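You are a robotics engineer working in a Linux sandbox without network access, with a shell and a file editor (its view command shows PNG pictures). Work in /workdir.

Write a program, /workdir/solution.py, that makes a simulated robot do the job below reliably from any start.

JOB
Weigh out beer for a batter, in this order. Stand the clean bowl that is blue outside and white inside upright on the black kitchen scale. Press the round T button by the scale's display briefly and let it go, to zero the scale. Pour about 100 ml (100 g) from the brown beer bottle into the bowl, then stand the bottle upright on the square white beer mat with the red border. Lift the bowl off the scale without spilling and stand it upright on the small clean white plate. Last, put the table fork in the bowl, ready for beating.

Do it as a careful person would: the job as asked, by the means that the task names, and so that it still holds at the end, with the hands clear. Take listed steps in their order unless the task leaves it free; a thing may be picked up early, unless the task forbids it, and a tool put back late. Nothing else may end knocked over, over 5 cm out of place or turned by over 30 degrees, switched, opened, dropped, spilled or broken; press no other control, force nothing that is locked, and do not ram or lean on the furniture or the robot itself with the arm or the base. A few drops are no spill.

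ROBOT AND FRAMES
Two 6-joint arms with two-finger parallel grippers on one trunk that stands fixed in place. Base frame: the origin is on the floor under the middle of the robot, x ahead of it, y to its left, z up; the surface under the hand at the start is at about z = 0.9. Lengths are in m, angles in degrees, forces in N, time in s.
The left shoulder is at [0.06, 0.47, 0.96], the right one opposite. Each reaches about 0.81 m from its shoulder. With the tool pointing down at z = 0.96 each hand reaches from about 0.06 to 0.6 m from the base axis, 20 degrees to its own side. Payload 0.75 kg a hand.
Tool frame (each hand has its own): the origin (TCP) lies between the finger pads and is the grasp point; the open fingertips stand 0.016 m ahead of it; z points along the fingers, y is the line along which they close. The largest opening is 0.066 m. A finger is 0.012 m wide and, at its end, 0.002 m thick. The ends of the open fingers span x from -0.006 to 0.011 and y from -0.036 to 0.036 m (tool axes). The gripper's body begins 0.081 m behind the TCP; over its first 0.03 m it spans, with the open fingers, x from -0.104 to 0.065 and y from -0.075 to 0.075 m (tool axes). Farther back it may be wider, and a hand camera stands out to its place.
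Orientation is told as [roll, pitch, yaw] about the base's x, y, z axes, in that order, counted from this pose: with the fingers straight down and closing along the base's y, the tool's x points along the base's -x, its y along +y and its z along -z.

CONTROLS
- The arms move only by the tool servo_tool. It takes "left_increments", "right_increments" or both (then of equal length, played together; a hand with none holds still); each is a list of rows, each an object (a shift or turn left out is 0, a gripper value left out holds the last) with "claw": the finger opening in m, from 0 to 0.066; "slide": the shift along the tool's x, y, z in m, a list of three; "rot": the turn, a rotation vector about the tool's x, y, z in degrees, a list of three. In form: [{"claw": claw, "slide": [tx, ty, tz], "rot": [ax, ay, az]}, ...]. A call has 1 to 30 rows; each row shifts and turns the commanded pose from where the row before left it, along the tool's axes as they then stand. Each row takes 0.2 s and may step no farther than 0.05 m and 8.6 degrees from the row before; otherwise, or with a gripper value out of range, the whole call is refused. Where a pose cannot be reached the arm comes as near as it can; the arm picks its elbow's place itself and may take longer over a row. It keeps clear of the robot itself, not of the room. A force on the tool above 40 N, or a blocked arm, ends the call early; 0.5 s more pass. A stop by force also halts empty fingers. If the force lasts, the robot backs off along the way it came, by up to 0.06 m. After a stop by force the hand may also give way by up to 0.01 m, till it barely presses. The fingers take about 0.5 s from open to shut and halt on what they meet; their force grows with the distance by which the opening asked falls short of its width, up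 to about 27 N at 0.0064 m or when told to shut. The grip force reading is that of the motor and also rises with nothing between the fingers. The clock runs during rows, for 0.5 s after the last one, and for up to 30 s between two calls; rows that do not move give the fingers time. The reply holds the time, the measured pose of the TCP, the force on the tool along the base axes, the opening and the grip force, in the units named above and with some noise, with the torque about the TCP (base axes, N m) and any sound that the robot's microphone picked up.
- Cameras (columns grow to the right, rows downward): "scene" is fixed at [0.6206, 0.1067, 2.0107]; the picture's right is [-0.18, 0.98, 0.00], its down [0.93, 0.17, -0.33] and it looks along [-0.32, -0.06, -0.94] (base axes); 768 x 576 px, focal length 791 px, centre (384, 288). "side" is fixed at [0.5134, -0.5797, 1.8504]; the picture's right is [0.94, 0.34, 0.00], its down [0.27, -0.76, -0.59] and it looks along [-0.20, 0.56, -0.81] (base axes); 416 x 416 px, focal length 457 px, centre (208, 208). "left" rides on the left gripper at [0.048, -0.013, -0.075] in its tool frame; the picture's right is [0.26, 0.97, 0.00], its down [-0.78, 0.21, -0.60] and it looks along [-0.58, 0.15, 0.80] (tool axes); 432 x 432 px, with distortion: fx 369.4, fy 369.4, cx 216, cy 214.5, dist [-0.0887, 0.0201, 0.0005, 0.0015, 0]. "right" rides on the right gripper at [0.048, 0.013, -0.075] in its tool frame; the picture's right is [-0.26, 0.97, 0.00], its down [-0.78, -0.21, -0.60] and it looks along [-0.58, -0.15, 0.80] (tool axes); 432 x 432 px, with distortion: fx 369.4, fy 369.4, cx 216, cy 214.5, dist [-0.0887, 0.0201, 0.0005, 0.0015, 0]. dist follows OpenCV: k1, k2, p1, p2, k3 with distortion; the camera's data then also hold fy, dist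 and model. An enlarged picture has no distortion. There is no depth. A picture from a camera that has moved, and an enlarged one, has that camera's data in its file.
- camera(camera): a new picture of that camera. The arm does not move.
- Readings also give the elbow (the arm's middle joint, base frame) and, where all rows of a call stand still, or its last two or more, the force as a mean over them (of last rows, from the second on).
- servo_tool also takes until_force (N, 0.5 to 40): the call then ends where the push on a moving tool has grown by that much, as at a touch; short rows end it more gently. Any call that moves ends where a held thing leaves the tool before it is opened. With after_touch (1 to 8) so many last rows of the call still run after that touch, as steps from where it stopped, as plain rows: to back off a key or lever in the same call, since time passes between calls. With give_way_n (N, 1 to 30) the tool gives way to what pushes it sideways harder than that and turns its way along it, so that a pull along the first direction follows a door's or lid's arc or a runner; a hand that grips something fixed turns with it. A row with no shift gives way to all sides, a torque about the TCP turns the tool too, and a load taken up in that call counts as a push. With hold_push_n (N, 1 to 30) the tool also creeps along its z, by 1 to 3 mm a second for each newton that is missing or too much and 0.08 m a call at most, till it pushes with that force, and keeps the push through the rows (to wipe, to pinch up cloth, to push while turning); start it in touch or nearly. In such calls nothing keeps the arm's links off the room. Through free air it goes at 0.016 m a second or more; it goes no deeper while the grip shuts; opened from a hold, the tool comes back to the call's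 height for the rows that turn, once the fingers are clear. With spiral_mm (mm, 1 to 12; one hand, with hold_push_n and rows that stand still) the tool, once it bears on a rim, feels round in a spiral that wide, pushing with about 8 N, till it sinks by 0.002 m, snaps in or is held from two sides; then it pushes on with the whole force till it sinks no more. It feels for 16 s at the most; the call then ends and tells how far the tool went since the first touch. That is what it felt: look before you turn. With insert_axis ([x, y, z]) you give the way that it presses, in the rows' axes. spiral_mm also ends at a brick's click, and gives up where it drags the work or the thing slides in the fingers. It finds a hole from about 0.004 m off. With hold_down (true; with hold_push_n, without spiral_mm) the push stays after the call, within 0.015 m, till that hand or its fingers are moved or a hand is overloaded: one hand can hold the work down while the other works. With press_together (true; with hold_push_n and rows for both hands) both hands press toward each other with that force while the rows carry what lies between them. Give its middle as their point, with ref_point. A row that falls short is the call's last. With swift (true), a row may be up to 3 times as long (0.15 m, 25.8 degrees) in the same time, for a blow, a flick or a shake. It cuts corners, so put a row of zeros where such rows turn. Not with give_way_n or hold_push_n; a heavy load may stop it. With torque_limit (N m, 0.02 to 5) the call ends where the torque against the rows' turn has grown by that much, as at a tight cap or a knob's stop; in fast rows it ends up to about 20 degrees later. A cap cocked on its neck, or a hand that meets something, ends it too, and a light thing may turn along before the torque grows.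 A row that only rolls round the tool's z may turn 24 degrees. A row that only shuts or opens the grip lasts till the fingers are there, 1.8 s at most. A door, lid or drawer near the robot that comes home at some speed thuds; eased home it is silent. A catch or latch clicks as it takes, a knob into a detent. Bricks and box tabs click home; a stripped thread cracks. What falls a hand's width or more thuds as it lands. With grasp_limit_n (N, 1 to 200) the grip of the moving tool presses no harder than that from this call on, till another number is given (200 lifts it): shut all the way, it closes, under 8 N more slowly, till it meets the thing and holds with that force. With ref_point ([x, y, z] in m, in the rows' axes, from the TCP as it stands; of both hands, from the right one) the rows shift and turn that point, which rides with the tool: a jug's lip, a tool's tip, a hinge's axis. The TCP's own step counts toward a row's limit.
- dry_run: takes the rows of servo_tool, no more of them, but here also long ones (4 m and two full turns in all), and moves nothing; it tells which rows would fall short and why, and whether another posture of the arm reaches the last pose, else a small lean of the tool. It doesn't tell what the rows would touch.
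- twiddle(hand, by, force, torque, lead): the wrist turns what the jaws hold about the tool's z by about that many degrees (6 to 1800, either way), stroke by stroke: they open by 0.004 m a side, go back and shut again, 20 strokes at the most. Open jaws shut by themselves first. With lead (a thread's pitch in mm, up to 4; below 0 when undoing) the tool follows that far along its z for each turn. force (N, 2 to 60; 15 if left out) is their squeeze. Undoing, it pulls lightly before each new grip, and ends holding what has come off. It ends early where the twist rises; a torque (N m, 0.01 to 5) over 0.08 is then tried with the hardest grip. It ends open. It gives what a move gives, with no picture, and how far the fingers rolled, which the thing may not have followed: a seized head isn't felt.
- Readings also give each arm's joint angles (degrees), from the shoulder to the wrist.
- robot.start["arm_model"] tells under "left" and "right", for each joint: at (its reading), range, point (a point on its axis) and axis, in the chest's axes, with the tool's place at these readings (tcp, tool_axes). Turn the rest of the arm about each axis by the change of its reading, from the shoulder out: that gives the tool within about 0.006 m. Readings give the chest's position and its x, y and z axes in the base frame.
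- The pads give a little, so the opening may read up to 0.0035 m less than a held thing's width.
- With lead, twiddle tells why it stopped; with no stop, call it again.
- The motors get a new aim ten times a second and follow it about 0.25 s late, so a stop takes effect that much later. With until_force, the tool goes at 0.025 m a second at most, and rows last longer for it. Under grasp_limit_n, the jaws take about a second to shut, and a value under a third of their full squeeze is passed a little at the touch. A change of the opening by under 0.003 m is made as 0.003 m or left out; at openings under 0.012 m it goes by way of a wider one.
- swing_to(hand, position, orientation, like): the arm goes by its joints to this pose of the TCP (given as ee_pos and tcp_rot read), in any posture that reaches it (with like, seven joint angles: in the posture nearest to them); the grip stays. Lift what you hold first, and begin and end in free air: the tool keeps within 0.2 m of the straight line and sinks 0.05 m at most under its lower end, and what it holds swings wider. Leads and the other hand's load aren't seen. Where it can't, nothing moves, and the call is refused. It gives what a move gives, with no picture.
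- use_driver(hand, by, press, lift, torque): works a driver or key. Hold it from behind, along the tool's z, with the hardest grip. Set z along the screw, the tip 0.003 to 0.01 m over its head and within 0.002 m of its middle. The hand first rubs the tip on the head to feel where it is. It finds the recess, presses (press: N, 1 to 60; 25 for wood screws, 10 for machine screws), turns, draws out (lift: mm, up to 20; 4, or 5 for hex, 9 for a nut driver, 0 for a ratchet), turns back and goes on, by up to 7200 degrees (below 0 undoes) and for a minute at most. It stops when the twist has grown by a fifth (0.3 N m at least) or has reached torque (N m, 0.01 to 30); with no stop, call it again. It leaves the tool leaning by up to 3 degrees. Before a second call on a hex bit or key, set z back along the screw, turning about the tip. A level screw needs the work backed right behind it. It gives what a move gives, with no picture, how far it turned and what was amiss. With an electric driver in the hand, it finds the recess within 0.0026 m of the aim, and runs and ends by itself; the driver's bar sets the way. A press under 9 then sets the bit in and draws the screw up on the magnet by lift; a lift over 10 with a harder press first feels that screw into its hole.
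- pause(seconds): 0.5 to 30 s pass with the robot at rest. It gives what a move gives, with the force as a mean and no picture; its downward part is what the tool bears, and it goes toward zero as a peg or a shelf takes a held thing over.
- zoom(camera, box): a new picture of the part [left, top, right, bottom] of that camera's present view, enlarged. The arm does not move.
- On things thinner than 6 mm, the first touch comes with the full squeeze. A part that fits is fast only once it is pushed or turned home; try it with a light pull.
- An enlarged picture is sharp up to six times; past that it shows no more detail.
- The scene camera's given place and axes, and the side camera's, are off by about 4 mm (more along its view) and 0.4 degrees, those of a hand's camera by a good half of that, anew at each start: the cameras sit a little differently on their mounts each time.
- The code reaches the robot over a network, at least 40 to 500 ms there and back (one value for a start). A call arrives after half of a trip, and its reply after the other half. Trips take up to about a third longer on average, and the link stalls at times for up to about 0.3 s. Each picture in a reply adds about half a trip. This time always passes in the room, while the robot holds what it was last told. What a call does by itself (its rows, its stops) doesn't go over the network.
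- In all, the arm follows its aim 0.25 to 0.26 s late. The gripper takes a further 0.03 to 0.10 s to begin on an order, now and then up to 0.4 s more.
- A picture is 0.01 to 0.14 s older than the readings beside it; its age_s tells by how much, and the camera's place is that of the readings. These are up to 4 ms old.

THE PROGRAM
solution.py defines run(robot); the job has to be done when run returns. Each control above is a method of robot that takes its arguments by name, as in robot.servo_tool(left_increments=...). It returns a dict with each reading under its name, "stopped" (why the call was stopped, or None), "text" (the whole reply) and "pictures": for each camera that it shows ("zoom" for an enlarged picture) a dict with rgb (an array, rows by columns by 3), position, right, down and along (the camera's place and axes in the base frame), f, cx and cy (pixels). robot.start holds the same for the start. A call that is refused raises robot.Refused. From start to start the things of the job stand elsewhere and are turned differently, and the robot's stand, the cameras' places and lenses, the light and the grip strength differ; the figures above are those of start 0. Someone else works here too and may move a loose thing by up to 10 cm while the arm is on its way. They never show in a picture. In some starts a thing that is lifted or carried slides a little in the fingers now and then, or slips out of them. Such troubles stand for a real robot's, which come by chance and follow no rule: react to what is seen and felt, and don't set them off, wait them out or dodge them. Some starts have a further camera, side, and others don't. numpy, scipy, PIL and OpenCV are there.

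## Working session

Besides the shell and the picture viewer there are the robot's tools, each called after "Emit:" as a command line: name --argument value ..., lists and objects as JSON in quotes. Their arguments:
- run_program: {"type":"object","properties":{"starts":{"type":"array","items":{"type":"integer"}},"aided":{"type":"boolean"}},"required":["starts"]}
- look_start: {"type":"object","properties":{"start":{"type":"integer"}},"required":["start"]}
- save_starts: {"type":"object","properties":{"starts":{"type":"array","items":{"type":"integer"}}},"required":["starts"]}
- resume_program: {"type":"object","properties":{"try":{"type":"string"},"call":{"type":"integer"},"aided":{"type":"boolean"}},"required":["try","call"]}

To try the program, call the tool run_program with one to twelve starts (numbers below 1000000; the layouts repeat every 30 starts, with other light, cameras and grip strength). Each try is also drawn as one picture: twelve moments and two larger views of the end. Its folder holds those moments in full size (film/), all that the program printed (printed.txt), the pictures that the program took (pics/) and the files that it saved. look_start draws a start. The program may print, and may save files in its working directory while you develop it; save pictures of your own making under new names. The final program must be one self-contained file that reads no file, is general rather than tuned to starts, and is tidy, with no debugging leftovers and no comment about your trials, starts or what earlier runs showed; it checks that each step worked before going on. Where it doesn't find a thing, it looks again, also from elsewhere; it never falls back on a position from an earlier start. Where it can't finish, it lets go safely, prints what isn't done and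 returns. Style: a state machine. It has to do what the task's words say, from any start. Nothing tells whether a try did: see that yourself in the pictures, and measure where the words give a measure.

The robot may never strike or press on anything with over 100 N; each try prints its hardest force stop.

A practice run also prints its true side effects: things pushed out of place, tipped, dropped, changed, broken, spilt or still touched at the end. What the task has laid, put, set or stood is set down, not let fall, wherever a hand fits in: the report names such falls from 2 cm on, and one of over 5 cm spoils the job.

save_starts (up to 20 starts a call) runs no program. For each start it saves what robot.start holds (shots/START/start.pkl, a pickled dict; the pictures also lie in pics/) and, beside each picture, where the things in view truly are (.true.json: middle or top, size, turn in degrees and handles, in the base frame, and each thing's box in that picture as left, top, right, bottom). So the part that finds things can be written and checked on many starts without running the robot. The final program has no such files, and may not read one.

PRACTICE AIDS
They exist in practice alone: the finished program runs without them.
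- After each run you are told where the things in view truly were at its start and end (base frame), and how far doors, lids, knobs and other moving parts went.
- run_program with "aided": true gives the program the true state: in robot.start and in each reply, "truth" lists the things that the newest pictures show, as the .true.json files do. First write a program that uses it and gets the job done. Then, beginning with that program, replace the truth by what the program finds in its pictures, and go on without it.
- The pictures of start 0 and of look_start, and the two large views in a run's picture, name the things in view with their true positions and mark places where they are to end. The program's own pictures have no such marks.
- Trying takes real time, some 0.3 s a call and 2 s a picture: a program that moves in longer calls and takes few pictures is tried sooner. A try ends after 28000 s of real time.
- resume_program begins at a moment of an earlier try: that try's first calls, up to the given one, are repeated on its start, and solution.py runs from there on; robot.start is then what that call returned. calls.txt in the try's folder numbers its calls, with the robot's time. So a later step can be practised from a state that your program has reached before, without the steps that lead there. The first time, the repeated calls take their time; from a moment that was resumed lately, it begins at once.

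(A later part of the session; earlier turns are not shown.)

```bash
cd /workdir; cat src/p1_base.py src/p2_arm.py
```

```text
"""Weigh out beer for a batter: bowl on the scale, tare, pour, bottle on the mat, bowl on the plate, fork in."""
import copy

import cv2
import numpy as np
from scipy.ndimage import map_coordinates
from scipy.spatial.transform import Rotation

# ---------------------------------------------------------------- geometry

DEG = np.pi / 180
UP = np.array([0.0, 0.0, 1.0])
TOOL_DOWN = np.diag([-1.0, 1.0, -1.0])


def rot_axis(angle, axis):
    """Rotation matrices about a coordinate axis, for any array of angles."""
    angle = np.asarray(angle, float)
    i, j = (axis + 1) % 3, (axis + 2) % 3
    out = np.zeros(angle.shape + (3, 3))
    out[..., axis, axis] = 1
    out[..., i, i] = out[..., j, j] = np.cos(angle)
    out[..., j, i] = np.sin(angle)
    out[..., i, j] = -np.sin(angle)
    return out


def rot_x(angle):
    return rot_axis(angle, 0)


def rot_y(angle):
    return rot_axis(angle, 1)


def rot_z(angle):
    return rot_axis(angle, 2)


def rot_exp(vector):
    return Rotation.from_rotvec(np.reshape(vector, (-1, 3))).as_matrix().reshape(np.shape(vector) + (3,))


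def rot_log(matrix):
    return Rotation.from_matrix(np.reshape(matrix, (-1, 3, 3))).as_rotvec().reshape(np.shape(matrix)[:-1])


def turned(matrix, vector):
    return (matrix @ np.asarray(vector, float)[..., None])[..., 0]


def placed(pose, points):
    """Points given in a pose's own axes, for any array of poses."""
    return points @ np.swapaxes(pose[0], -1, -2) + pose[1][..., None, :]


def compose(first, second):
    return first[0] @ second[0], first[1] + turned(first[0], second[1])


def invert(pose):
    back = np.swapaxes(pose[0], -1, -2)
    return back, -turned(back, pose[1])


def heading(angle):
    angle = np.asarray(angle, float)
    return np.stack([np.cos(angle), np.sin(angle), np.zeros_like(angle)], -1)


def bearing(vector):
    return np.arctan2(vector[..., 1], vector[..., 0])


def wrap(angle):
    return (angle + np.pi) % (2 * np.pi) - np.pi


def norm(vector):
    return np.linalg.norm(vector, axis=-1)


def unit(vector):
    vector = np.asarray(vector, float)
    return vector / (norm(vector)[..., None] + 1e-12)


def at_height(point, z):
    return np.array([point[0], point[1], z])


def grid(*axes):
    return np.stack(np.meshgrid(*axes, indexing="ij"), -1).reshape(-1, len(axes))


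def between(start, end, share):
    """Poses on the straight way between two poses."""
    share = np.asarray(share, float)[:, None]
    return start[0] @ rot_exp(share * rot_log(start[0].T @ end[0])), start[1] + (end[1] - start[1]) * share


def smooth(t):
    t = np.clip(t, 0, 1)
    return t * t * (3 - 2 * t)


def eased(count):
    return smooth(np.arange(1, count + 1) / count)


# ---------------------------------------------------------------- arm kinematics

UPPER_ARM = np.array([0.06, 0.0, 0.3])
FOREARM = 0.3
WRIST_TO_TCP = 0.2
JOINT_LOW = np.array([-175, -104, 2, -175, -105, -175]) * DEG
JOINT_HIGH = np.array([175, 70, 178, 175, 126, 175]) * DEG
REAL_JOINTS = [0, 1, 3, 4, 5, 6]
OPEN = 0.066
FINGERTIP = np.array([0.0025, 0.0, 0.016])
FINGER_BALLS, HAND_BALLS = 8, 21


def chain(shoulder, q):
    """Tool axes, TCP, elbow and wrist for any array of joint angles."""
    waist = rot_z(q[..., 0])
    elbow = shoulder + waist @ rot_y(q[..., 1]) @ UPPER_ARM
    fore = waist @ rot_y(q[..., 1] + q[..., 2])
    wrist = elbow + fore[..., 2] * FOREARM
    rot = fore @ rot_z(q[..., 3]) @ rot_y(q[..., 4]) @ rot_z(q[..., 5])
    return rot, wrist + rot[..., 2] * WRIST_TO_TCP, elbow, wrist


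def solve_joints(shoulder, rot, pos):
    """Joint angles with the elbow up and the wrist bent forward, for any array of poses; NaN where out of reach."""
    reach = pos - rot[..., 2] * WRIST_TO_TCP - shoulder
    span, upper = norm(reach), norm(UPPER_ARM)
    waist = np.arctan2(reach[..., 1], reach[..., 0])
    lean = np.arctan2(norm(reach[..., :2]), reach[..., 2])
    with np.errstate(invalid="ignore"):
        lift = lean - np.arccos((upper ** 2 + span ** 2 - FOREARM ** 2) / (2 * upper * span))
        fore = lean + np.arccos((FOREARM ** 2 + span ** 2 - upper ** 2) / (2 * FOREARM * span))
    lift = lift - np.arctan2(UPPER_ARM[0], UPPER_ARM[2])
    rest = np.swapaxes(rot_z(waist) @ rot_y(fore), -1, -2) @ rot
    return np.stack([waist, lift, fore - lift, np.arctan2(rest[..., 1, 2], rest[..., 0, 2]),
                     np.arccos(np.clip(rest[..., 2, 2], -1, 1)), np.arctan2(rest[..., 2, 1], -rest[..., 2, 0])], -1)


def hand_balls(opening):
    """The hand as balls in tool axes (x, y, z, radius), the fingers first."""
    fingers = [(x, side * (opening / 2 + out), z, radius) for side in (-1, 1) for x, out, z, radius in (
        (0.002, 0.001, 0.009, 0.007), (0.0, 0.003, -0.008, 0.009), (-0.002, 0.006, -0.027, 0.013),
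        (-0.004, 0.009, -0.052, 0.02))]
    rail = [(x, y, -0.097, 0.022) for x in (-0.018, 0.018) for y in (-0.058, -0.02, 0.02, 0.058)]
    return np.array(fingers + rail + [(0.046, 0, -0.088, 0.028), (-0.045, 0, -0.115, 0.028), (-0.082, 0, -0.103, 0.03),
                                      (0, 0, -0.135, 0.042), (0, 0, -0.17, 0.04)])


def arm_balls(shoulder, q, opening):
    """Centres and radii of the balls that make up hand, forearm and upper arm, for any array of joint angles."""
    rot, pos, elbow, wrist = chain(shoulder, q)
    hand, share = hand_balls(opening), np.linspace(0, 1, 6)[:, None]
    fore = wrist[..., None, :] + share * (elbow - wrist)[..., None, :]
    upper = elbow[..., None, :] + share[1:] * (shoulder - elbow)[..., None, :]
    return (np.concatenate([placed((rot, pos), hand[:, :3]), fore, upper], -2),
            np.r_[hand[:, 3], 0.042, 0.036, 0.04, 0.036, 0.036, 0.05, 0.05, 0.045, 0.045, 0.06, 0.075])


def finger_corners(opening, side):
    """Corners of a block round one finger, in tool axes."""
    return np.array([(x, side * (opening / 2 + y), z) for z, xs, ys in (
        (0.018, (-0.008, 0.013), (-0.002, 0.005)), (-0.045, (-0.034, 0.016), (-0.002, 0.024))) for x in xs for y in ys])


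def strain(q):
    """Cost of a path of postures (last two axes: step, joint); infinite if the arm cannot follow it."""
    with np.errstate(invalid="ignore"):
        margin = np.minimum(q - JOINT_LOW, JOINT_HIGH - q).min((-1, -2)) / DEG
        bent = q[..., 4].min(-1) / DEG
        elbow = q[..., 2].min(-1) / DEG
        jump = np.abs(np.diff(q, axis=-2)).max((-1, -2), initial=0) / DEG
        cost = (np.maximum(25 - margin, 0) / 12) ** 2 + (np.maximum(32 - bent, 0) / 10) ** 2 \
            + (np.maximum(60 - elbow, 0) / 16) ** 2
        return np.where((margin > 5) & (bent > 6) & (elbow > 27) & (jump < 60), cost, np.inf)


# ---------------------------------------------------------------- arm control

NUDGE = 1e-5
NUDGES = np.vstack([np.zeros(6), NUDGE * np.eye(6)])
# How far the joints give: for each metre of lever, for each kilogram at that lever, and before they overcome friction.
OWN_SAG = np.array([0, 2.7, 1.35, 2.5, 3.0, 0]) * DEG
LOAD_SAG = np.array([0, 3.0, 1.1, 7.0, 5.0, 0]) * DEG
DRAG = np.array([0.15, 0.16, 0.22, 0.18, 0.22, 0.27]) * DEG
DRAG_UNDER_WEIGHT = np.array([0, 1.75, 0.58, 0, 0, 0]) * DEG
SLACK = 0.06 * DEG


class Trouble(Exception):
    """A step did not go as planned."""


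class Arm:
    """One arm, moved along true joint paths.

    The motors' readings differ from the true angles by offsets that the world model estimates. The soft joints rest
    behind their command, which therefore leads by a share for weight, one for friction and a trim that is learnt.
    """

    def __init__(self, link, world, name):
        self.link, self.world, self.name = link, world, name
        model = link.robot.start["arm_model"][name]
        self.shoulder = np.add(model["point"][1], link.readings["chest position"])
        self.side = np.sign(self.shoulder[1])
        mirror = np.sign(model["axis"][0][2])
        self.signs = np.array([mirror, 1, 1, mirror, 1, mirror])
        self.burden = 0.0
        self.rebase(self.read_joints(), lost=True)

    def rebase(self, aim, lost):
        """The robot has set its command anew."""
        self.aim, self.target, self.lost_aim = aim, self.read_joints(), lost
        self.senses, self.trim = np.zeros(6), np.zeros(6)

    def reading(self, key):
        return self.link.readings[f"{self.name}_{key}"]

    def read_pose(self):
        rot = Rotation.from_euler("xyz", self.reading("tcp_rot"), degrees=True).as_matrix() @ TOOL_DOWN
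        return rot, np.array(self.reading("ee_pos"), float)

    def read_joints(self):
        """The joint readings, refined with the finer reading of the tool's pose."""
        q = np.array(self.reading("joint angles"), float)[REAL_JOINTS] * self.signs * DEG
        rot, pos = self.read_pose()
        rots, places = self.forward(q + NUDGES)
        miss = np.hstack([pos - places, 0.3 * rot_log(rot @ np.swapaxes(rots, 1, 2))])
        slope = (miss[0] - miss[1:]).T / NUDGE
        return q + np.linalg.solve(slope.T @ slope + 0.002 * np.eye(6), slope.T @ miss[0])

    def forward(self, q):
        return chain(self.shoulder, q)[:2]

    def inverse(self, rot, pos):
        return solve_joints(self.shoulder, rot, pos)

    def offsets(self):
        return self.world.value(self.name + " joints")

    def joints(self):
        return self.read_joints() + self.offsets()

    def pose(self):
        return self.forward(self.joints())

    def wanted(self):
        return self.target + self.offsets()

    def goal(self):
        return self.forward(self.wanted())

    def width(self):
        return self.reading("width")

    def lead(self, q, senses, burden):
        """How far the command has to run ahead of a posture, with the joints going these ways and this mass held."""
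        rots, places = self.forward(q + NUDGES)
        hand, load = ((heights[1:] - heights[0]) / NUDGE for heights in (places[:, 2] - 0.1 * rots[:, 2, 2], places[:, 2]))
        return OWN_SAG * hand + LOAD_SAG * burden * load + senses * (DRAG + DRAG_UNDER_WEIGHT * np.abs(hand))

    def rows(self, aims):
        rot, pos = self.forward(np.vstack([self.aim, aims]))
        back = np.swapaxes(rot[:-1], 1, 2)
        return turned(back, np.diff(pos, axis=0)), rot_log(back @ rot[1:]) / DEG

    def command(self, aims, claw=None, **options):
        """Play commanded joint angles, a row each if that is not too long. Returns why it ended early, or None."""
        slides, turns = self.rows(aims)
        counts = np.ceil(np.maximum(norm(slides) / 0.048, norm(turns) / 8.3) + 1e-9).astype(int)
        aims = np.vstack([np.linspace(first, last, count + 1)[1:]
                          for first, last, count in zip([self.aim, *aims], aims, counts)])
        for first in range(0, len(aims), 30):
            part = aims[first:first + 30]
            rows = [{"slide": slide.tolist(), "rot": turn.tolist()} for slide, turn in zip(*self.rows(part))]
            if claw is not None:
                rows[0]["claw"] = float(claw)
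            reply = self.link.call("servo_tool", **{self.name + "_increments": rows}, **options)
            self.aim = part[-1]
            why = reply["stopped"] or next((reply[key] for key in reply if "out of reach" in key), None)
            if why:
                self.rebase(self.read_joints(), lost=True)
                return why
        return None

    def follow(self, path, burden=None, trim=None, **options):
        """Follow true joint angles, and change over to another held mass or trim on the way."""
        if not np.isfinite(path).all():
            raise Trouble(f"the {self.name} arm cannot reach there")
        aims, shares = [], np.diff(np.r_[0, eased(len(path))])
        more_burden = 0 if burden is None else burden - self.burden
        more_trim = 0 if trim is None else trim - self.trim
        for target, share in zip(path - self.offsets(), shares):
            self.senses = np.clip(self.senses + np.clip((target - self.target) / SLACK, -1, 1), -1, 1)
            self.target, self.burden, self.trim = target, self.burden + share * more_burden, self.trim + share * more_trim
            aims.append(target + self.lead(target, self.senses, self.burden) + self.trim)
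        return self.command(np.array(aims), **options)

    def line(self, rot, pos, pace=0.04, turn=7.0, least=1):
        """Joint path of a straight move that starts and ends softly; pace and turn are the most for one row."""
        start = self.goal()
        count = 1.5 * max(norm(pos - start[1]) / pace, norm(rot_log(start[0].T @ rot)) / DEG / turn)
        return self.inverse(*between(start, (rot, pos), eased(max(int(np.ceil(count)), least))))

    def move(self, rot, pos, pace=0.04, turn=7.0, least=2, **options):
        return self.follow(self.line(rot, pos, pace, turn, least), **options)

    def shift(self, step, **options):
        rot, pos = self.goal()
        return self.move(rot, pos + step, **options)

    def settle(self, tolerance=0.002, tries=3, weights=np.eye(3)):
        """Trim the command until the tool rests where it is wanted; weights says which directions count."""
        for _ in range(tries):
            (rot, pos), (goal_rot, goal_pos) = self.pose(), self.goal()
            if norm(weights @ (goal_pos - pos)) < tolerance and norm(rot_log(goal_rot @ rot.T)) < 6 * tolerance:
                return
            miss = np.clip(self.wanted() - self.joints(), -5 * DEG, 5 * DEG)
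            turning = (miss * self.senses < 0) & (np.abs(miss) > SLACK)
            self.senses = np.where(turning, 0.7 * np.sign(miss), self.senses)
            self.follow(np.tile(self.wanted(), (2 + int(norm(goal_pos - pos) / 0.008), 1)), trim=self.trim + miss)

    def relax(self):
        """Command the posture in which the arm is, without a load, so that it does not jump when it lets go."""
        self.target, self.burden, self.senses, self.trim = self.read_joints(), 0.0, np.zeros(6), np.zeros(6)
        aim = self.target + self.lead(self.target, 0, 0)
        return self.command(self.aim + eased(2)[:, None] * (aim - self.aim))

    def grip(self, opening, rows=1, **options):
        return self.command(np.tile(self.aim, (rows, 1)), claw=opening, **options)

    def swing(self, q):
        """Go by the joints to these true angles, with an empty hand."""
        target = q - self.offsets()
        aim = target + self.lead(target, np.sign(target - self.target) * (np.abs(target - self.target) > DEG), 0)
        rot, pos = self.forward(aim)
        angles = Rotation.from_matrix(rot @ TOOL_DOWN).as_euler("xyz", degrees=True)
        reply = self.link.call("swing_to", hand=self.name, position=pos.tolist(), orientation=angles.tolist(),
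                               like=np.insert(aim * self.signs / DEG, 2, 0.0).tolist())
        if reply["stopped"] or np.abs(self.read_joints() - aim).max() > 25 * DEG:
            self.rebase(self.read_joints(), lost=True)
            raise Trouble(f"the {self.name} arm did not get where it was sent")
        self.rebase(aim, lost=False)


class Link:
    """The robot with its newest readings."""

    def __init__(self, robot):
        self.robot = robot
        self.readings = robot.start
        self.heard = ""

    def call(self, control, **arguments):
        reply = getattr(self.robot, control)(**arguments)
        if "left_ee_pos" in reply:
            self.readings = reply
            self.heard += reply.get("heard", "")
        return reply

    def wait(self, seconds):
        self.call("pause", seconds=seconds)

    def now(self):
        return self.readings["time_s"]
```

```bash
cd /workdir; cat src/p3_things.py
```

```text
# ---------------------------------------------------------------- the things and how they look

COUNTER = 0.9
RED, GREEN, BLUE = np.eye(3, dtype=np.float32)


def ring(radius, height, count, first=0.0, last=2 * np.pi):
    """Edge points of a level circle, each with its tangent and the way to its bright, inner side."""
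    out = heading(first + (last - first) * (np.arange(count) + 0.5) / count)
    return np.stack([radius * out + height * UP, np.cross(UP, out), -out], 1)


def frame(centre, half, count, part, inward=1):
    """Edge points on the middle part of the sides of a level rectangle, bright inside or outside."""
    return np.array([(centre + (out + share * np.cross(UP, out)) * (*half, 0), np.cross(UP, out), -inward * out)
                     for out in heading(np.arange(4) * np.pi / 2) for share in np.linspace(-part, part, count)])


class Thing:
    """A thing of the job. Its own origin lies under its middle."""

    channel = RED
    full_contrast = 0.25
    yaws = np.zeros(1)
    is_tall = False
    has_edges = True
    stands_on_things = False
    floor, seat, seat_radius, seat_margin = 0.0, np.zeros(3), 0.0, 0.0
    least_score = 0.7
    least_share = 0.55

    def __init__(self):
        self.holder = None
        self.grip_pose = None
        self.last_stand = None

    def posts(self):
        """Upright cylinders (x, y, radius, top) that hold the thing, in its own axes."""
        return [(0, 0, self.radius, self.height)]

    def edges(self, eye):
        """Edges seen from an eye that is given in the thing's own axes."""
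        raise NotImplementedError

    def contrasts(self):
        """Pairs of a bright and a dark point by which the thing is searched for."""
        points, _, bright = np.moveaxis(self.edges(UP), 1, 0)
        return np.stack([points + 0.003 * bright, points - 0.003 * bright], 1)

    def tints(self, red, green, blue):
        """How well each pixel's colour suits the bright and the dark points of those pairs."""
        return np.ones_like(red), np.ones_like(red)

    def candidates(self, places, eye):
        """The poses (x, y, yaw) to try at these places."""
        return np.c_[np.repeat(places, len(self.yaws), 0), np.tile(self.yaws, len(places))]


class Plate(Thing):
    name, radius, height = "plate", 0.0997, 0.0203
    floor, seat, seat_radius, seat_margin = 0.006, 0.006 * UP, 0.07, 0.02

    def edges(self, eye):
        return ring(self.radius, self.height, 72)


class Bowl(Thing):
    name, radius, height, mass = "bowl", 0.0734, 0.0685, 0.333
    is_tall = stands_on_things = True
    profile = np.array([(0.0, 0.034), (0.015, 0.048), (0.04, 0.066), (0.0685, 0.076)])
    balls = np.vstack([np.c_[ring(0.052, 0.04, 8)[:, 0], np.full(8, 0.028)], (0, 0, 0.03, 0.04)])
    wall_lean, opening, held_width = 15 * DEG, OPEN, (0.003, 0.022)
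    standoffs, run_in = np.array([(0, 0, -0.07)]), 0.07

    def edges(self, eye):
        return ring(self.radius, self.height, 72)

    def grasp(self, side, flip, pitch):
        """The tool's pose, from the bowl's foot, for a pinch across the rim on that side."""
        wall = rot_z(side) @ rot_y(self.wall_lean)
        return (wall @ rot_z(flip * np.pi / 2) @ TOOL_DOWN @ rot_y(pitch),
                0.0725 * heading(side) + self.height * UP - 0.012 * wall[..., 2])


class Mat(Thing):
    name, radius, height, channel, full_contrast = "mat", 0.06, 0.002, GREEN, 0.15
    floor, seat, seat_radius, seat_margin = 0.002, 0.002 * UP, 0.05, 0.016
    yaws = np.arange(0, 90, 7.5) * DEG

    def edges(self, eye):
        return np.vstack([frame(self.height * UP, (half, half), 7, 0.72, inward)
                          for half, inward in ((0.047, 1), (0.0415, -1), (0.0362, 1))])

    def contrasts(self):
        return np.stack([frame(self.height * UP, (half, half), 7, 0.75)[:, 0] for half in (0.031, 0.039)], 1)

    def tints(self, red, green, blue):
        return np.ones_like(red), np.interp(red / np.maximum(green, blue), (1.08, 1.25), (0, 1))


class Scale(Thing):
    name, radius, height, channel, full_contrast = "scale", 0.125, 0.018, GREEN, 0.45
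    yaws = np.arange(-48, 49, 8) * DEG
    display, display_half = np.array([-0.086, 0.0, 0.0185]), np.array([0.012, 0.03])
    button = np.array([-0.086, -0.055, 0.021])
    floor, seat, seat_radius, seat_margin = 0.018, np.array([0.018, 0.0, 0.018]), 0.085, 0.018

    def posts(self):
        return [(x, y, 0.06, self.height) for x in (-0.06, 0.0, 0.06) for y in (-0.035, 0.035)]

    def edges(self, eye):
        return frame(self.display, self.display_half, 12, 0.85)

    def contrasts(self):
        lit = frame(self.display, self.display_half - 0.003, 6, 0.8)[:, 0]
        return np.vstack([np.stack([lit, frame(self.display, self.display_half + gap, 6, 0.8)[:, 0]], 1)
                          for gap in (0.0035, 0.009)])

    def tints(self, red, green, blue):
        return np.interp(green, (0.35, 0.55), (0, 1)) * np.interp(green / red, (0.95, 0.99), (0, 1)), np.ones_like(red)


class Bottle(Thing):
    name, radius, height, mass = "bottle", 0.0295, 0.207, 0.42
    is_tall = stands_on_things = True
    channel, full_contrast, least_share, least_score = BLUE, 0.5, 0.4, 0.6
    profile = np.array([(0.0, 0.0295), (0.109, 0.0295), (0.118, 0.0285), (0.124, 0.0266), (0.13, 0.0234),
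                        (0.136, 0.02), (0.143, 0.0182), (0.155, 0.0171), (0.183, 0.0134), (0.207, 0.0128)])
    collar = 0.1545, 0.187
    balls = np.array([(0, 0, height, radius) for height, radius in (
        (0.022, 0.034), (0.06, 0.032), (0.1, 0.032), (0.14, 0.022), (0.17, 0.018), (0.196, 0.016))])
    opening, held_width = OPEN, (0.05, 0.063)
    standoffs, run_in = np.array([(0, 0, -0.11), (0, 0, -0.06), (0, 0, -0.03)]), 0.03

    def posts(self):
        return [(0, 0, self.radius, 0.13), (0, 0, 0.018, self.height)]

    def grasp(self, side, pitch):
        """The tool's pose, from the bottle's foot, for a grip round the body that points that way."""
        return rot_z(side) @ rot_y(pitch - np.pi / 2) @ TOOL_DOWN, 0.09 * UP - 0.005 * heading(side)

    def radius_at(self, height):
        return np.interp(height, *self.profile.T)

    def edges(self, eye):
        facing, rise = bearing(eye), np.arctan2(eye[2] - 0.12, norm(eye[:2]))

        def band(height, count, spread, bright):
            points = ring(self.radius_at(height), height, count, facing - spread, facing + spread)
            points[:, 2] = bright * UP + 0.5 * points[:, 2] * (bright > 0)
            return points

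        parts = [band(self.collar[0], 14, 1.1, 1)]
        if rise < 60 * DEG:
            parts.append(band(self.collar[1], 8, 0.9, -1))
        if rise < 35 * DEG:
            heights = np.r_[np.linspace(0.03, 0.108, 14), np.linspace(0.11, 0.152, 18), np.linspace(0.186, 0.2, 3)]
            radii = self.radius_at(heights)
            slopes = (self.radius_at(heights + 0.002) - self.radius_at(heights - 0.002)) / 0.004
            grazing = (radii + slopes * (eye[2] - heights)) / norm(eye[:2])
            for side in (-1, 1):
                out = heading(facing + side * np.arccos(np.clip(grazing, -1, 1)))
                outline = np.stack([radii[:, None] * out + heights[:, None] * UP, UP + slopes[:, None] * out, out], 1)
                parts.append(outline[np.abs(grazing) < 0.8])
        return np.vstack(parts)

    def contrasts(self):
        label = ring(0.0163, 0.166, 9, -1.5, 1.5)[:, 0]
        glass = (ring(radius, height, 9, -1.5, 1.5)[:, 0] for radius, height in (
            (0.022, 0.133), (0.0275, 0.12), (0.005, 0.202)))
        return np.vstack([np.stack([label, dark], 1) for dark in glass])

    def tints(self, red, green, blue):
        return np.interp(green / red, (0.98, 1.06), (0, 1)), np.interp(red / green, (0.95, 1.1), (0.3, 1))

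    def candidates(self, places, eye):
        return np.c_[places, bearing(eye[:2] - places)]


class Fork(Thing):
    """Its x runs toward the tines."""

    name, radius, height, mass = "fork", 0.1, 0.014, 0.03
    has_edges = False
    yaws = np.arange(0, 180, 3) * DEG
    least_score = 0.32
    # Along the fork: place, half width and height, in millimetres.
    profile = np.array([(-102, 0, 2), (-100, 4.5, 2), (-96, 7.5, 2), (-88, 9, 2.5), (-75, 8.5, 4), (-60, 7.3, 6.3),
                        (-40, 5.8, 9.3), (-20, 4.5, 11.5), (0, 3.3, 11.8), (10, 3, 10.8), (20, 3.8, 8.5), (25, 6.5, 7),
                        (30, 10.5, 5.3), (35, 12.5, 4), (45, 13.2, 2.5), (60, 12.5, 3), (80, 10.3, 7.5),
                        (101, 7.5, 13.5)]) / 1000
    balls = np.array([(x, 0, 0.008, 0.013) for x in np.linspace(-0.093, 0.093, 7)])
    opening, held_width = 0.027, (0.002, 0.012)
    standoffs, run_in = np.array([(0.09, 0, -0.11)]), 0.035
    slope_in_bowl = 26 * DEG

    def __init__(self):
        super().__init__()
        self.fallen = False

    def posts(self):
        return []

    def top(self, x, y, upside_down):
        """Points at the height of the fork's top, from places in millimetres."""
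        z = np.interp(x / 1000, self.profile[:, 0], self.profile[:, 2])
        return np.stack([x / 1000, y / 1000, self.height + 0.001 - z if upside_down else z], -1)

    def looks(self, upside_down):
        """Its lines as points with tangents, part by part; then points on the tines, and smooth points round them."""
        def line(first, last, count, breadth):
            x = np.linspace(first, last, count)[:, None] + (0, -1, 1)
            points = self.top(x, breadth * np.interp(x, *self.profile.T[:2] * 1000), upside_down)
            return np.stack([points[:, 0], unit(points[:, 2] - points[:, 1])], 1)

        lines = [line(*part, side) for part in ((-88, 5, 10), (23, 33, 5)) for side in (-1, 1)]
        lines.append(np.vstack([line(-101.3, -96, 4, side) for side in (-1, 1)]))
        lines.append(np.vstack([line(56, 96, 4, breadth) for breadth in np.linspace(-0.95, 0.95, 6)]))
        plain = np.vstack([grid([38, 43], [-2, 2]), grid([115], [-6, 6]), grid([-88, -78], [0]), grid([65, 85], [-22, 22])])
        return lines, self.top(*grid([62, 76, 90], [-7, 0, 7]).T, upside_down), self.top(*plain.T, upside_down)

    def grasp(self, flip, pitch):
        """The tool's pose, in the fork's axes, for a pinch across the neck; after a fall that may lie flat on the counter."""
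        rot = rot_y(pitch) @ rot_z((1 - flip) * np.pi / 2) @ TOOL_DOWN
        lift = (-0.001 if self.fallen else 0.0025) + 0.007 * np.abs(np.sin(pitch))
        return rot, lift * UP + (0.003, 0, 0) - rot @ FINGERTIP

    def lying_in_bowl(self, way):
        """Its pose, from the bowl's foot, with the tines low at the far wall and the handle just over the rim."""
        return rot_z(way) @ rot_y(self.slope_in_bowl), 0.061 * UP - 0.054 * heading(way)
```

```bash
cd /workdir; cat src/p4_world.py src/p5_display.py src/p5b_fork.py
```

```text
# ---------------------------------------------------------------- seeing

class View:
    """One picture, with the arms' readings at that moment. Its pose is kept up to date by the world model."""

    def __init__(self, camera, picture, arms):
        self.camera = camera
        self.rgb = cv2.GaussianBlur(picture["rgb"].astype(np.float32), (0, 0), 0.7)
        axes = np.array([picture[key] for key in ("right", "down", "along")], float).T
        self.pose = self.given = rot_exp(rot_log(axes)), np.array(picture["position"], float)
        self.focal = np.array([picture["f"], picture.get("fy", picture["f"])], float)
        self.centre = np.array([picture["cx"], picture["cy"]], float) - 0.5
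        self.size = np.array(self.rgb.shape[1::-1])
        self.distortion = picture.get("dist")
        self.note_arms(arms)

    def note_arms(self, arms):
        self.joints = {name: arm.read_joints() for name, arm in arms.items()}
        self.openings = {name: arm.width() for name, arm in arms.items()}

    def pixels(self, local):
        """Pixels of points that are given in the camera's axes."""
        flat = local[..., :2] / np.maximum(local[..., 2:], 1e-3)
        if self.distortion is not None:
            k1, k2, p1, p2, _ = self.distortion
            x, y = np.moveaxis(np.clip(flat, -3, 3), -1, 0)
            square = np.minimum(x * x + y * y, 2)
            gain = 1 + square * (k1 + square * k2)
            flat = np.stack([x * gain + 2 * p1 * x * y + p2 * (square + 2 * x * x),
                             y * gain + p1 * (square + 2 * y * y) + 2 * p2 * x * y], -1)
        return flat * self.focal + self.centre

    def local(self, points):
        return (points - self.pose[1]) @ self.pose[0]

    def project(self, points):
        return self.pixels(self.local(points))

    def balanced(self):
        """The colours as shares of the picture's white."""
        light = self.rgb.sum(-1)
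        return (self.rgb + 1) / np.median(self.rgb[light >= np.percentile(light, 97)] + 1, axis=0)

    def within(self, pixels, margin=2):
        return ((pixels > margin) & (pixels < self.size - 1 - margin)).all(-1)


def sample(image, pixels, order=1):
    return map_coordinates(image, [pixels[..., 1], pixels[..., 0]], order=order, mode="nearest")


def contrast(bright, dark):
    return (bright - dark) / (np.abs(bright) + np.abs(dark) + 30)


def agreement(view, image, free, bright, dark, full_contrast=0.25, tints=None):
    """How well pairs of pixels are bright and dark, from 0 to 1; pairs that cannot be seen count a little."""
    score = np.clip(contrast(sample(image, bright), sample(image, dark)) / full_contrast, 0, 1)
    if tints is not None:
        score = score * sample(tints[0], bright, 0) * sample(tints[1], dark, 0)
    return np.where(view.within(bright) & view.within(dark) & (sample(free, bright, 0) > 0), score, 0.35)


class Outline:
    """The edges of one thing as they are expected in one view."""

    def __init__(self, world, view, thing, state):
        self.world, self.view, self.thing = world, view, thing
        pose = world.seen_pose(view, thing, state)
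        self.points, tangents, bright = np.moveaxis(thing.edges(invert(pose)[1]), 1, 0)
        local = placed(pose, self.points)
        self.at = view.pixels(local)
        along, toward = (view.pixels(placed(pose, self.points + 1e-4 * way)) - self.at for way in (tangents, bright))
        normals = unit(along[:, ::-1] * (1, -1))
        self.normals = normals * np.sign((normals * toward).sum(1, keepdims=True))
        self.noise = np.hypot(0.5, 0.0004 * view.focal[0] / np.maximum(local[:, 2], 0.03))
        self.image, self.free = view.rgb @ thing.channel, world.free_of_cover(view, thing)
        self.visible = view.within(self.at, 4) & (sample(self.free, self.at, 0) > 0)

    def predicted(self, states):
        return self.view.pixels(placed(self.world.seen_pose(self.view, self.thing, states), self.points))

    def score(self, states, reach):
        at, step = self.predicted(states)[:, ::2], (self.normals * self.noise[:, None] * reach)[::2]
        return agreement(self.view, self.image, self.free, at + step, at - step).sum(1)

    def measure(self, reach):
        """Offsets of the picture's edges along the normals, and which of them are there at all."""
        steps = np.arange(-reach - 2, reach + 2.1, 0.5)
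        profile = sample(self.image, self.at[:, None] + (self.normals * self.noise[:, None])[:, None] * steps[:, None])
        rise, steps = profile[:, 6:] - profile[:, :-6], steps[3:-3]
        best = (rise * np.exp(-0.5 * (steps / reach) ** 2))[:, 1:-1].argmax(1) + 1
        rows = np.arange(len(best))
        near = np.abs(np.arange(len(steps)) - best[:, None]) <= 4
        weights = np.maximum(rise - 0.6 * rise[rows, best][:, None], 0) * near + 1e-9
        clear = contrast(profile[rows, best + 6], profile[rows, best]) > 0.07
        return self.noise * (weights * steps).sum(1) / weights.sum(1), clear & self.visible


class World:
    """Joint estimate of the arms' joint offsets, the cameras' mounting errors and the poses of the things.

    Each picture updates it as an iterated Kalman filter, from the edges of the things in view.
    """

    def __init__(self):
        self.arms, self.things, self.blocks = {}, [], {}
        self.mean, self.cov = np.zeros(0), np.zeros((0, 0))
        self.random = np.random.default_rng(0)
        for hand in ("left", "right"):
            self.reset(hand + " joints", 0, np.array([0.9, 0.6, 0.6, 2.3, 2.3, 2.3]) * DEG)
            self.reset(hand, 0, [0.2 * DEG] * 3 + [0.0017, 0.0017, 0.0033])
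        for camera in ("scene", "side"):
            self.reset(camera, 0, [0.35 * DEG] * 3 + [0.004, 0.004, 0.008])

    def reset(self, name, mean, spread):
        if name not in self.blocks:
            self.blocks[name] = np.arange(len(spread)) + len(self.mean)
            self.mean, self.cov = np.pad(self.mean, (0, len(spread))), np.pad(self.cov, (0, len(spread)))
        block = self.blocks[name]
        self.mean[block] = mean
        self.cov[block, :] = self.cov[:, block] = 0
        self.cov[block, block] = np.square(spread)

    def loosen(self, name, spread):
        self.cov[self.blocks[name], self.blocks[name]] += np.square(spread)

    def value(self, name, state=None):
        return (self.mean if state is None else state)[..., self.blocks[name]]

    def doubt(self, thing):
        """How unsure the thing's place on the counter is."""
        block = self.blocks[thing.name][:2]
        return np.sqrt(np.linalg.eigvalsh(self.cov[np.ix_(block, block)])[-1])

    def put(self, thing, place, yaw=0.0, spread=0.005):
        """From now on the thing stands upright at about this place."""
        thing.holder = None
        turn = 4 * DEG if len(thing.yaws) > 1 else 1e-4
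        self.reset(thing.name, [*place, 0, 0, yaw], [spread, spread, 3e-4, 1e-3, 1e-3, turn])
        if thing not in self.things:
            self.things.append(thing)

    def support(self, thing, spot):
        """The height of what a thing would stand on at this spot."""
        return max([COUNTER] + [COUNTER + other.floor for other in self.things
                                if other.floor and thing.stands_on_things
                                and norm(self.place(other, other.seat)[:2] - spot) < other.seat_radius])

    def attach(self, thing, arm, shift):
        """From now on the thing rides with this hand, whose closing has shifted it a little."""
        thing.last_stand = self.place(thing)
        thing.holder, thing.grip_pose = arm, arm.pose()
        self.reset(thing.name, self.value(thing.name) + np.r_[shift, 0, 0, 0], [0.002] * 3 + [1 * DEG] * 2 + [1e-4])

    def loosen_grip(self, thing, slide, pivot):
        """A held thing may have slid along the pads, or turned about the line between them."""
        rot, pos = thing.grip_pose
        ways = np.array([np.r_[slide * rot[:, 0], 0, 0, 0], np.r_[slide * rot[:, 2], 0, 0, 0],
                         pivot * np.r_[np.cross(rot[:, 1], self.value(thing.name)[:3] - pos), rot[:2, 1], 0]])
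        self.cov[np.ix_(*[self.blocks[thing.name]] * 2)] += ways.T @ ways

    def other(self, arm):
        return next(other for other in self.arms.values() if other is not arm)

    def load_of(self, arm):
        return next((thing for thing in self.things if thing.holder is arm), None)

    def in_hand(self, thing):
        """A held thing's pose in the tool's axes."""
        return compose(invert(thing.holder.pose()), self.pose(thing))

    def hand_pose(self, name, joints, state):
        return self.arms[name].forward(joints + self.value(name + " joints", state))

    def pose(self, thing, view=None, state=None):
        values = self.value(thing.name, state)
        pose = rot_x(values[..., 3]) @ rot_y(values[..., 4]) @ rot_z(values[..., 5]), values[..., :3]
        if thing.holder is None:
            return pose
        joints = thing.holder.read_joints() if view is None else view.joints[thing.holder.name]
        return compose(self.hand_pose(thing.holder.name, joints, state), compose(invert(thing.grip_pose), pose))

    def place(self, thing, point=np.zeros(3)):
        rot, pos = self.pose(thing)
        return pos + rot @ point

    def camera_pose(self, view, state=None):
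        pose = view.given
        if view.camera in self.arms:
            joints = view.joints[view.camera]
            mount = compose(invert(self.arms[view.camera].forward(joints)), pose)
            pose = compose(self.hand_pose(view.camera, joints, state), mount)
        error = self.value(view.camera, state) + self.value("picture", state)[..., :6]
        return compose(pose, (rot_exp(error[..., :3]), error[..., 3:]))

    def seen_pose(self, view, thing, state):
        return compose(invert(self.camera_pose(view, state)), self.pose(thing, view, state))

    def admit(self, view):
        """Begin with a new picture, which has a small error of its own in pose and in where its edges lie."""
        turn, shift = (0.12 * DEG, 0.0008) if view.camera in self.arms else (0.02 * DEG, 0.0002)
        self.reset("picture", 0, [turn] * 3 + [shift] * 3 + [0.4])
        view.pose = self.camera_pose(view)

    def free_of_cover(self, view, thing=None):
        """Mask of the pixels where neither the robot nor another tall thing can hide this thing."""
        free = np.ones(view.rgb.shape[:2], np.uint8)

        def block(points):
            local = view.local(points)
            if local[:, 2].min() > 0.003:
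                cv2.fillConvexPoly(free, cv2.convexHull(np.round(view.pixels(local)).astype(np.int32)), 0)

        for name, arm in self.arms.items():
            q = view.joints[name] + self.value(name + " joints")
            for side in (-1, 1):
                block(placed(arm.forward(q), finger_corners(view.openings[name], side)))
            if name != view.camera:
                disc = ring(1, 0, 12)[:, 0] @ view.pose[0].T
                for centre, radius in zip(*arm_balls(arm.shoulder, q, view.openings[name])):
                    block(centre + disc * (radius + 0.006))
        for other in self.things:
            if other.is_tall and other is not thing:
                rings = [ring(radius + 0.003, height, 16)[:, 0] for height, radius in other.profile]
                for lower, upper in zip(rings, rings[1:]):
                    block(placed(self.pose(other, view), np.vstack([lower, upper])))
        return free

    def search(self, view, thing, low, high, height):
        """The best pose (x, y, yaw) of an upright thing within a rectangle, with its score."""
        image, free = view.rgb @ thing.channel, self.free_of_cover(view, thing)
        tints = thing.tints(*np.moveaxis(view.balanced(), -1, 0))
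        pairs = self.random.permutation(thing.contrasts())

        def scores(poses, part):
            points = placed((rot_z(poses[:, 2]), np.c_[poses[:, :2], np.full(len(poses), height)]), part.reshape(-1, 3))
            pixels = view.project(points)
            return agreement(view, image, free, pixels[:, ::2], pixels[:, 1::2], thing.full_contrast, tints).sum(1)

        places = grid(*(np.arange(a, b, 0.003) for a, b in zip(low, high)))
        poses = thing.candidates(places, view.pose[1])
        poses[:, :2] -= turned(rot_z(poses[:, 2]), pairs[:, 0].mean(0))[:, :2] * (len(thing.yaws) > 1)
        total = np.zeros(len(poses))
        for part in np.array_split(pairs, len(pairs) // 4):
            total = total + np.concatenate([scores(some, part) for some in np.array_split(poses, 1 + len(poses) // 50000)])
            keep = np.argsort(-total)[:max(len(total) // 4, 1500)]
            poses, total = poses[keep], total[keep]
        return poses[0], total[0] / len(pairs)

    def rough_state(self, view, things):
        """The state, drawn from the present estimate, whose edges fit the picture best."""
        outlines = [Outline(self, view, thing, self.mean) for thing in things]
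        values, vectors = np.linalg.eigh(self.cov)
        root, best = vectors * np.sqrt(np.maximum(values, 0)), self.mean
        for spread, count, reach in ((1.4, 2500, 8), (0.4, 600, 5), (0.15, 300, 3)):
            states = best + spread * self.random.standard_normal((count, len(best))) @ root.T
            states[0] = best
            best = states[sum(outline.score(states, reach) for outline in outlines).argmax()]
        return best

    def fit(self, view, things, state):
        """One iterated update from a rough state: the new state and covariance, and the share of edges found."""
        for reach in (10, 7, 5, 4, 4):
            view.pose = self.camera_pose(view, state)
            slopes, misses, weights, shares = [], [], [], {}
            for thing in things:
                outline = Outline(self, view, thing, state)
                offsets, found = outline.measure(reach)
                moved = outline.predicted(state + 1e-5 * np.eye(len(state))) - outline.at
                slope = (moved * outline.normals).sum(-1).T / 1e-5
                slope[:, self.blocks["picture"][6]] = 1
                miss = offsets - self.value("picture", state)[6]
                ratio = miss / outline.noise
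                slopes.append(slope)
                misses.append(miss)
                weights.append(found * min(1, 30 / max(found.sum(), 1)) / outline.noise ** 2
                               / (1 + (4 * ratio / reach) ** 2) ** 2)
                shares[thing] = (found & (np.abs(ratio) < 2.2)).sum() / max(outline.visible.sum(), 16)
            root = np.sqrt(np.concatenate(weights))
            slope, miss = np.vstack(slopes) * root[:, None], np.concatenate(misses) * root
            gain = np.linalg.solve(np.eye(len(state)) + self.cov @ slope.T @ slope, self.cov)
            pull = slope.T @ (miss + slope @ (state - self.mean))
            state = self.mean + gain @ pull
        surprise = (state - self.mean) @ (pull - slope.T @ slope @ (state - self.mean))
        return state, (gain + gain.T) / 2, shares, surprise

    def update(self, view, things=None):
        """Learn from a picture. Returns the things that it shows where they are thought to be."""
        self.admit(view)
        things = things or [thing for thing in self.things if thing.holder is None and thing.has_edges]
        things = [thing for thing in things if Outline(self, view, thing, self.mean).visible.sum() >= 8]
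        while things:
            state, cov, shares, surprise = self.fit(view, things, self.rough_state(view, things))
            worst = min(things, key=lambda thing: shares[thing] / thing.least_share)
            if shares[worst] >= worst.least_share and surprise < 45:
                self.mean, self.cov = state, cov
                break
            things.remove(worst)
        view.pose = self.camera_pose(view)
        return things


# ---------------------------------------------------------------- the scale's display

GLYPH_ART = """\
   .+..   |   ...    |   .++.   |   ...    |     ...  | ........ |   .++.   |......... |   .++.   |   .+.    |  +##+.+#+|
 .#####+  |  +###.   | .#####+  | .#####+  |    +###  |.#######+ |  +#####  |######### | +######  | +#####.  | ###++###+|
 ###++##. | +####.   |.###++##+ | ###+###+ |   .####  |.##.....  | +##++##+ |.+++++### |.##+..##+ |.##+.###. |.##+  .##+|
.##.  ##+ |.#+.##.   |.##.  ### |.##   ### |   +####  |.##       |.##.  ... |      ##. |+##   ### |+##   ##+ |+##    ##+|
+##   +## |   .##.   |      +## |      +#+ |  .#++##  |.##       |.##       |     +#+  |+##   ##+ |##+   +## |+##    ##+|
+##   +## |   .##.   |     .##+ |     .##. |  ## +##  |.##+###+  |+##.+++.  |    .##   | ##+..##. |##+   +## |+##    ##+|
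+##   .## |   .##.   |    .###  |   +###.  | +#. .##  |+#######+ |+#######. |    ##+   |  #####.  |+##. .### |+##    ##+|
+##   .## |   .##.   |   .###.  |   +###+  |.#+  .##  |.++.  ### |+##+ .### |   .##    | ###++##. | ######## |.##+  +##+|
+##   +## |   .##.   |  .##+    |      ##+ |##.  +##. |      .##.|+##   .## |   ##+    |+##   +## | .+##++## | +#######+|
.##   +## |   .##.   | .##+     |      .## |#########+|      .##.|+##   .## |  .##.    |##+   .##.|      +#+ |  +##+ ##+|
.##.  ##+ |   .##.   |.##+      |+##   +## |+++++###+.|+#+   +## |.##.  +## |  +##     |###   +## |.++   ##+ |       ##+|
 +##++##. | .++###+. |+###+++++ |.###++##+ |     .##  |.##+.+##+ | ###.+##+ |  +##     |+##+..##+ |.##+.###  | +#+  .##.|
  #####.  |.########.|+######## | .#####+  |     .##  | +#####+  |  #####+  |  ##+     | +######  | +#####.  | +######+ |
   ...    | ........ | ........ |   ....   |      ..  |   ...    |   ....   |  ..      |   ....   |   ...    |  .++++.  |"""
GLYPHS = [cv2.GaussianBlur(cv2.resize(np.float32([[" .+#".index(mark) for mark in line.split("|")[index]]
                                                  for line in GLYPH_ART.split("\n")]), (20, 28)), (0, 0), 0.7)
          for index in range(11)]
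DIGIT_WIDTH = 0.556


def read_display(view, scale_pose):
    """The grams on the display, or None if they cannot be read for sure. The text is centred and shrinks to fit."""
    image = view.rgb @ GREEN
    cell = grid(np.arange(36) - 17.5, np.arange(28) - 13.5) * DIGIT_WIDTH / 20

    def likeness(across, down, size):
        flat = (cell + (down, across)) * size - (0.0022, 0)
        ink = -sample(image, view.project(placed(scale_pose, Scale.display - np.c_[flat, np.zeros(len(flat))])))
        return np.array([cv2.matchTemplate(ink.reshape(36, 28), glyph, cv2.TM_CCOEFF_NORMED).max() for glyph in GLYPHS])

    readings = []
    for count in (1, 2, 3):
        width = DIGIT_WIDTH * count + 0.889
        size = min(0.021, 0.051 / width)
        digits = np.array([likeness((k + 0.5) * DIGIT_WIDTH - width / 2, 0, size)[:10] for k in range(count)])
        ranked = np.sort(digits)
        fit = min(ranked[:, -1].min(), likeness(width / 2 - 0.305, 0.19, size)[10])
        if fit > 0.8 and (ranked[:, -1] - ranked[:, -2]).min() > 0.02:
            readings.append((fit, int("".join(map(str, digits.argmax(1))))))
    return max(readings)[1] if readings else None


# ---------------------------------------------------------------- the fork, which mirrors its surroundings

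class Lines:
    """The lines in a picture, whichever of their sides is the bright one, and how busy it is with fine detail."""

    def __init__(self, view, point):
        self.view = view
        self.pixels_per_metre = view.focal[0] / norm(point - view.pose[1])
        grey = np.log(view.rgb.mean(-1) + 12)
        fine = self.blurred(grey, 0.0002)
        slope = cv2.Sobel(fine, -1, 1, 0) + 1j * cv2.Sobel(fine, -1, 0, 1)
        self.field = -slope ** 2 / (np.abs(slope) ** 2 + (2.5 * np.median(np.abs(slope))) ** 2 + 1e-6)
        self.busy = self.blurred(np.abs(self.blurred(grey, 0.0003) - self.blurred(grey, 0.0008)), 0.0018) + 1e-5

    def blurred(self, image, width):
        if np.iscomplexobj(image):
            return self.blurred(image.real, width) + 1j * self.blurred(image.imag, width)
        return cv2.GaussianBlur(image, (0, 0), width * self.pixels_per_metre)

    def at(self, image, pixels):
        column, row = np.moveaxis(np.clip(np.round(pixels), 0, self.view.size - 1).astype(int), -1, 0)
        return image[row, column] * self.view.within(pixels)

    def along(self, field, points, ways):
        """How clearly lines run along these ways at these points, from 0 to 1."""
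        pixels = self.view.project(points)
        found = self.at(field, pixels) * (unit(self.view.project(points + 0.001 * ways) - pixels) @ (1, -1j)) ** 2
        return np.abs(found) * np.maximum(found.real / (np.abs(found) + 1e-9), 0) ** 6

    def scores(self, field, looks, pose, tines_count):
        """How much like the fork the picture is at each pose, from 0 to 1."""
        lines, tines, plain = looks
        found = np.log(0.08 + np.array([self.along(field, placed(pose, line[:, 0]), placed((pose[0], 0 * pose[1]), line[:, 1])).mean(1)
                                        for line in lines]))
        if not tines_count:
            return np.exp(np.average(found[:-1], 0, (3, 3, 2, 2, 2)))
        tines, plain = (self.at(self.busy, self.view.project(placed(pose, points))) for points in (tines, plain))
        ratio = np.sort(tines)[:, 1] / (np.median(plain, 1) + 1e-5)
        return np.exp(np.average(found, 0, (3, 3, 2, 2, 2, 4))) * ratio / (ratio + 2)

    def guesses(self, fork, low, high):
        """Poses (x, y, yaw) that put the tines on the busiest places within a rectangle, along the lines there."""
        places = grid(*(np.arange(a, b, 0.003) for a, b in zip(low, high)), [COUNTER + 0.007])
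        size = int(0.011 * self.pixels_per_metre)
        busy = self.at(cv2.erode(self.busy, np.ones((size, size))), self.view.project(places))
        places, field = places[np.argsort(-busy)[:1200]], self.blurred(self.field, 0.006)
        yaws = fork.yaws[np.argmax([self.along(field, places, heading(yaw)) for yaw in fork.yaws], 0)]
        yaws = (yaws[:, None] + np.array([-4, -2, 0, 2, 4, 176, 178, 180, 182, 184]) * DEG).ravel()
        return np.c_[(np.repeat(places, 10, 0) - 0.076 * heading(yaws))[:, :2], yaws]

    def best_pose(self, looks, poses, height=COUNTER, slope=0.0, tines_count=True):
        """The score of the best pose (x, y, yaw) near any of these, and that pose."""
        for width, keep, step in ((0.0016, 30, 0.002), (0.001, 10, 0.001), (0.0007, 4, 0.0005), (0.0007, 1, 0)):
            pose = rot_z(poses[:, 2]) @ rot_y(slope), np.c_[poses[:, :2], np.full(len(poses), height)]
            scores = self.scores(self.blurred(self.field, width), looks, pose, tines_count)
            best = poses[np.argsort(-scores)[:keep]]
            poses = (best[:, None] + grid(*[[0, -2, -1, 1, 2]] * 3) * (step, step, 10 * step)).reshape(-1, 3)
        return scores.max(), best[0]
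```

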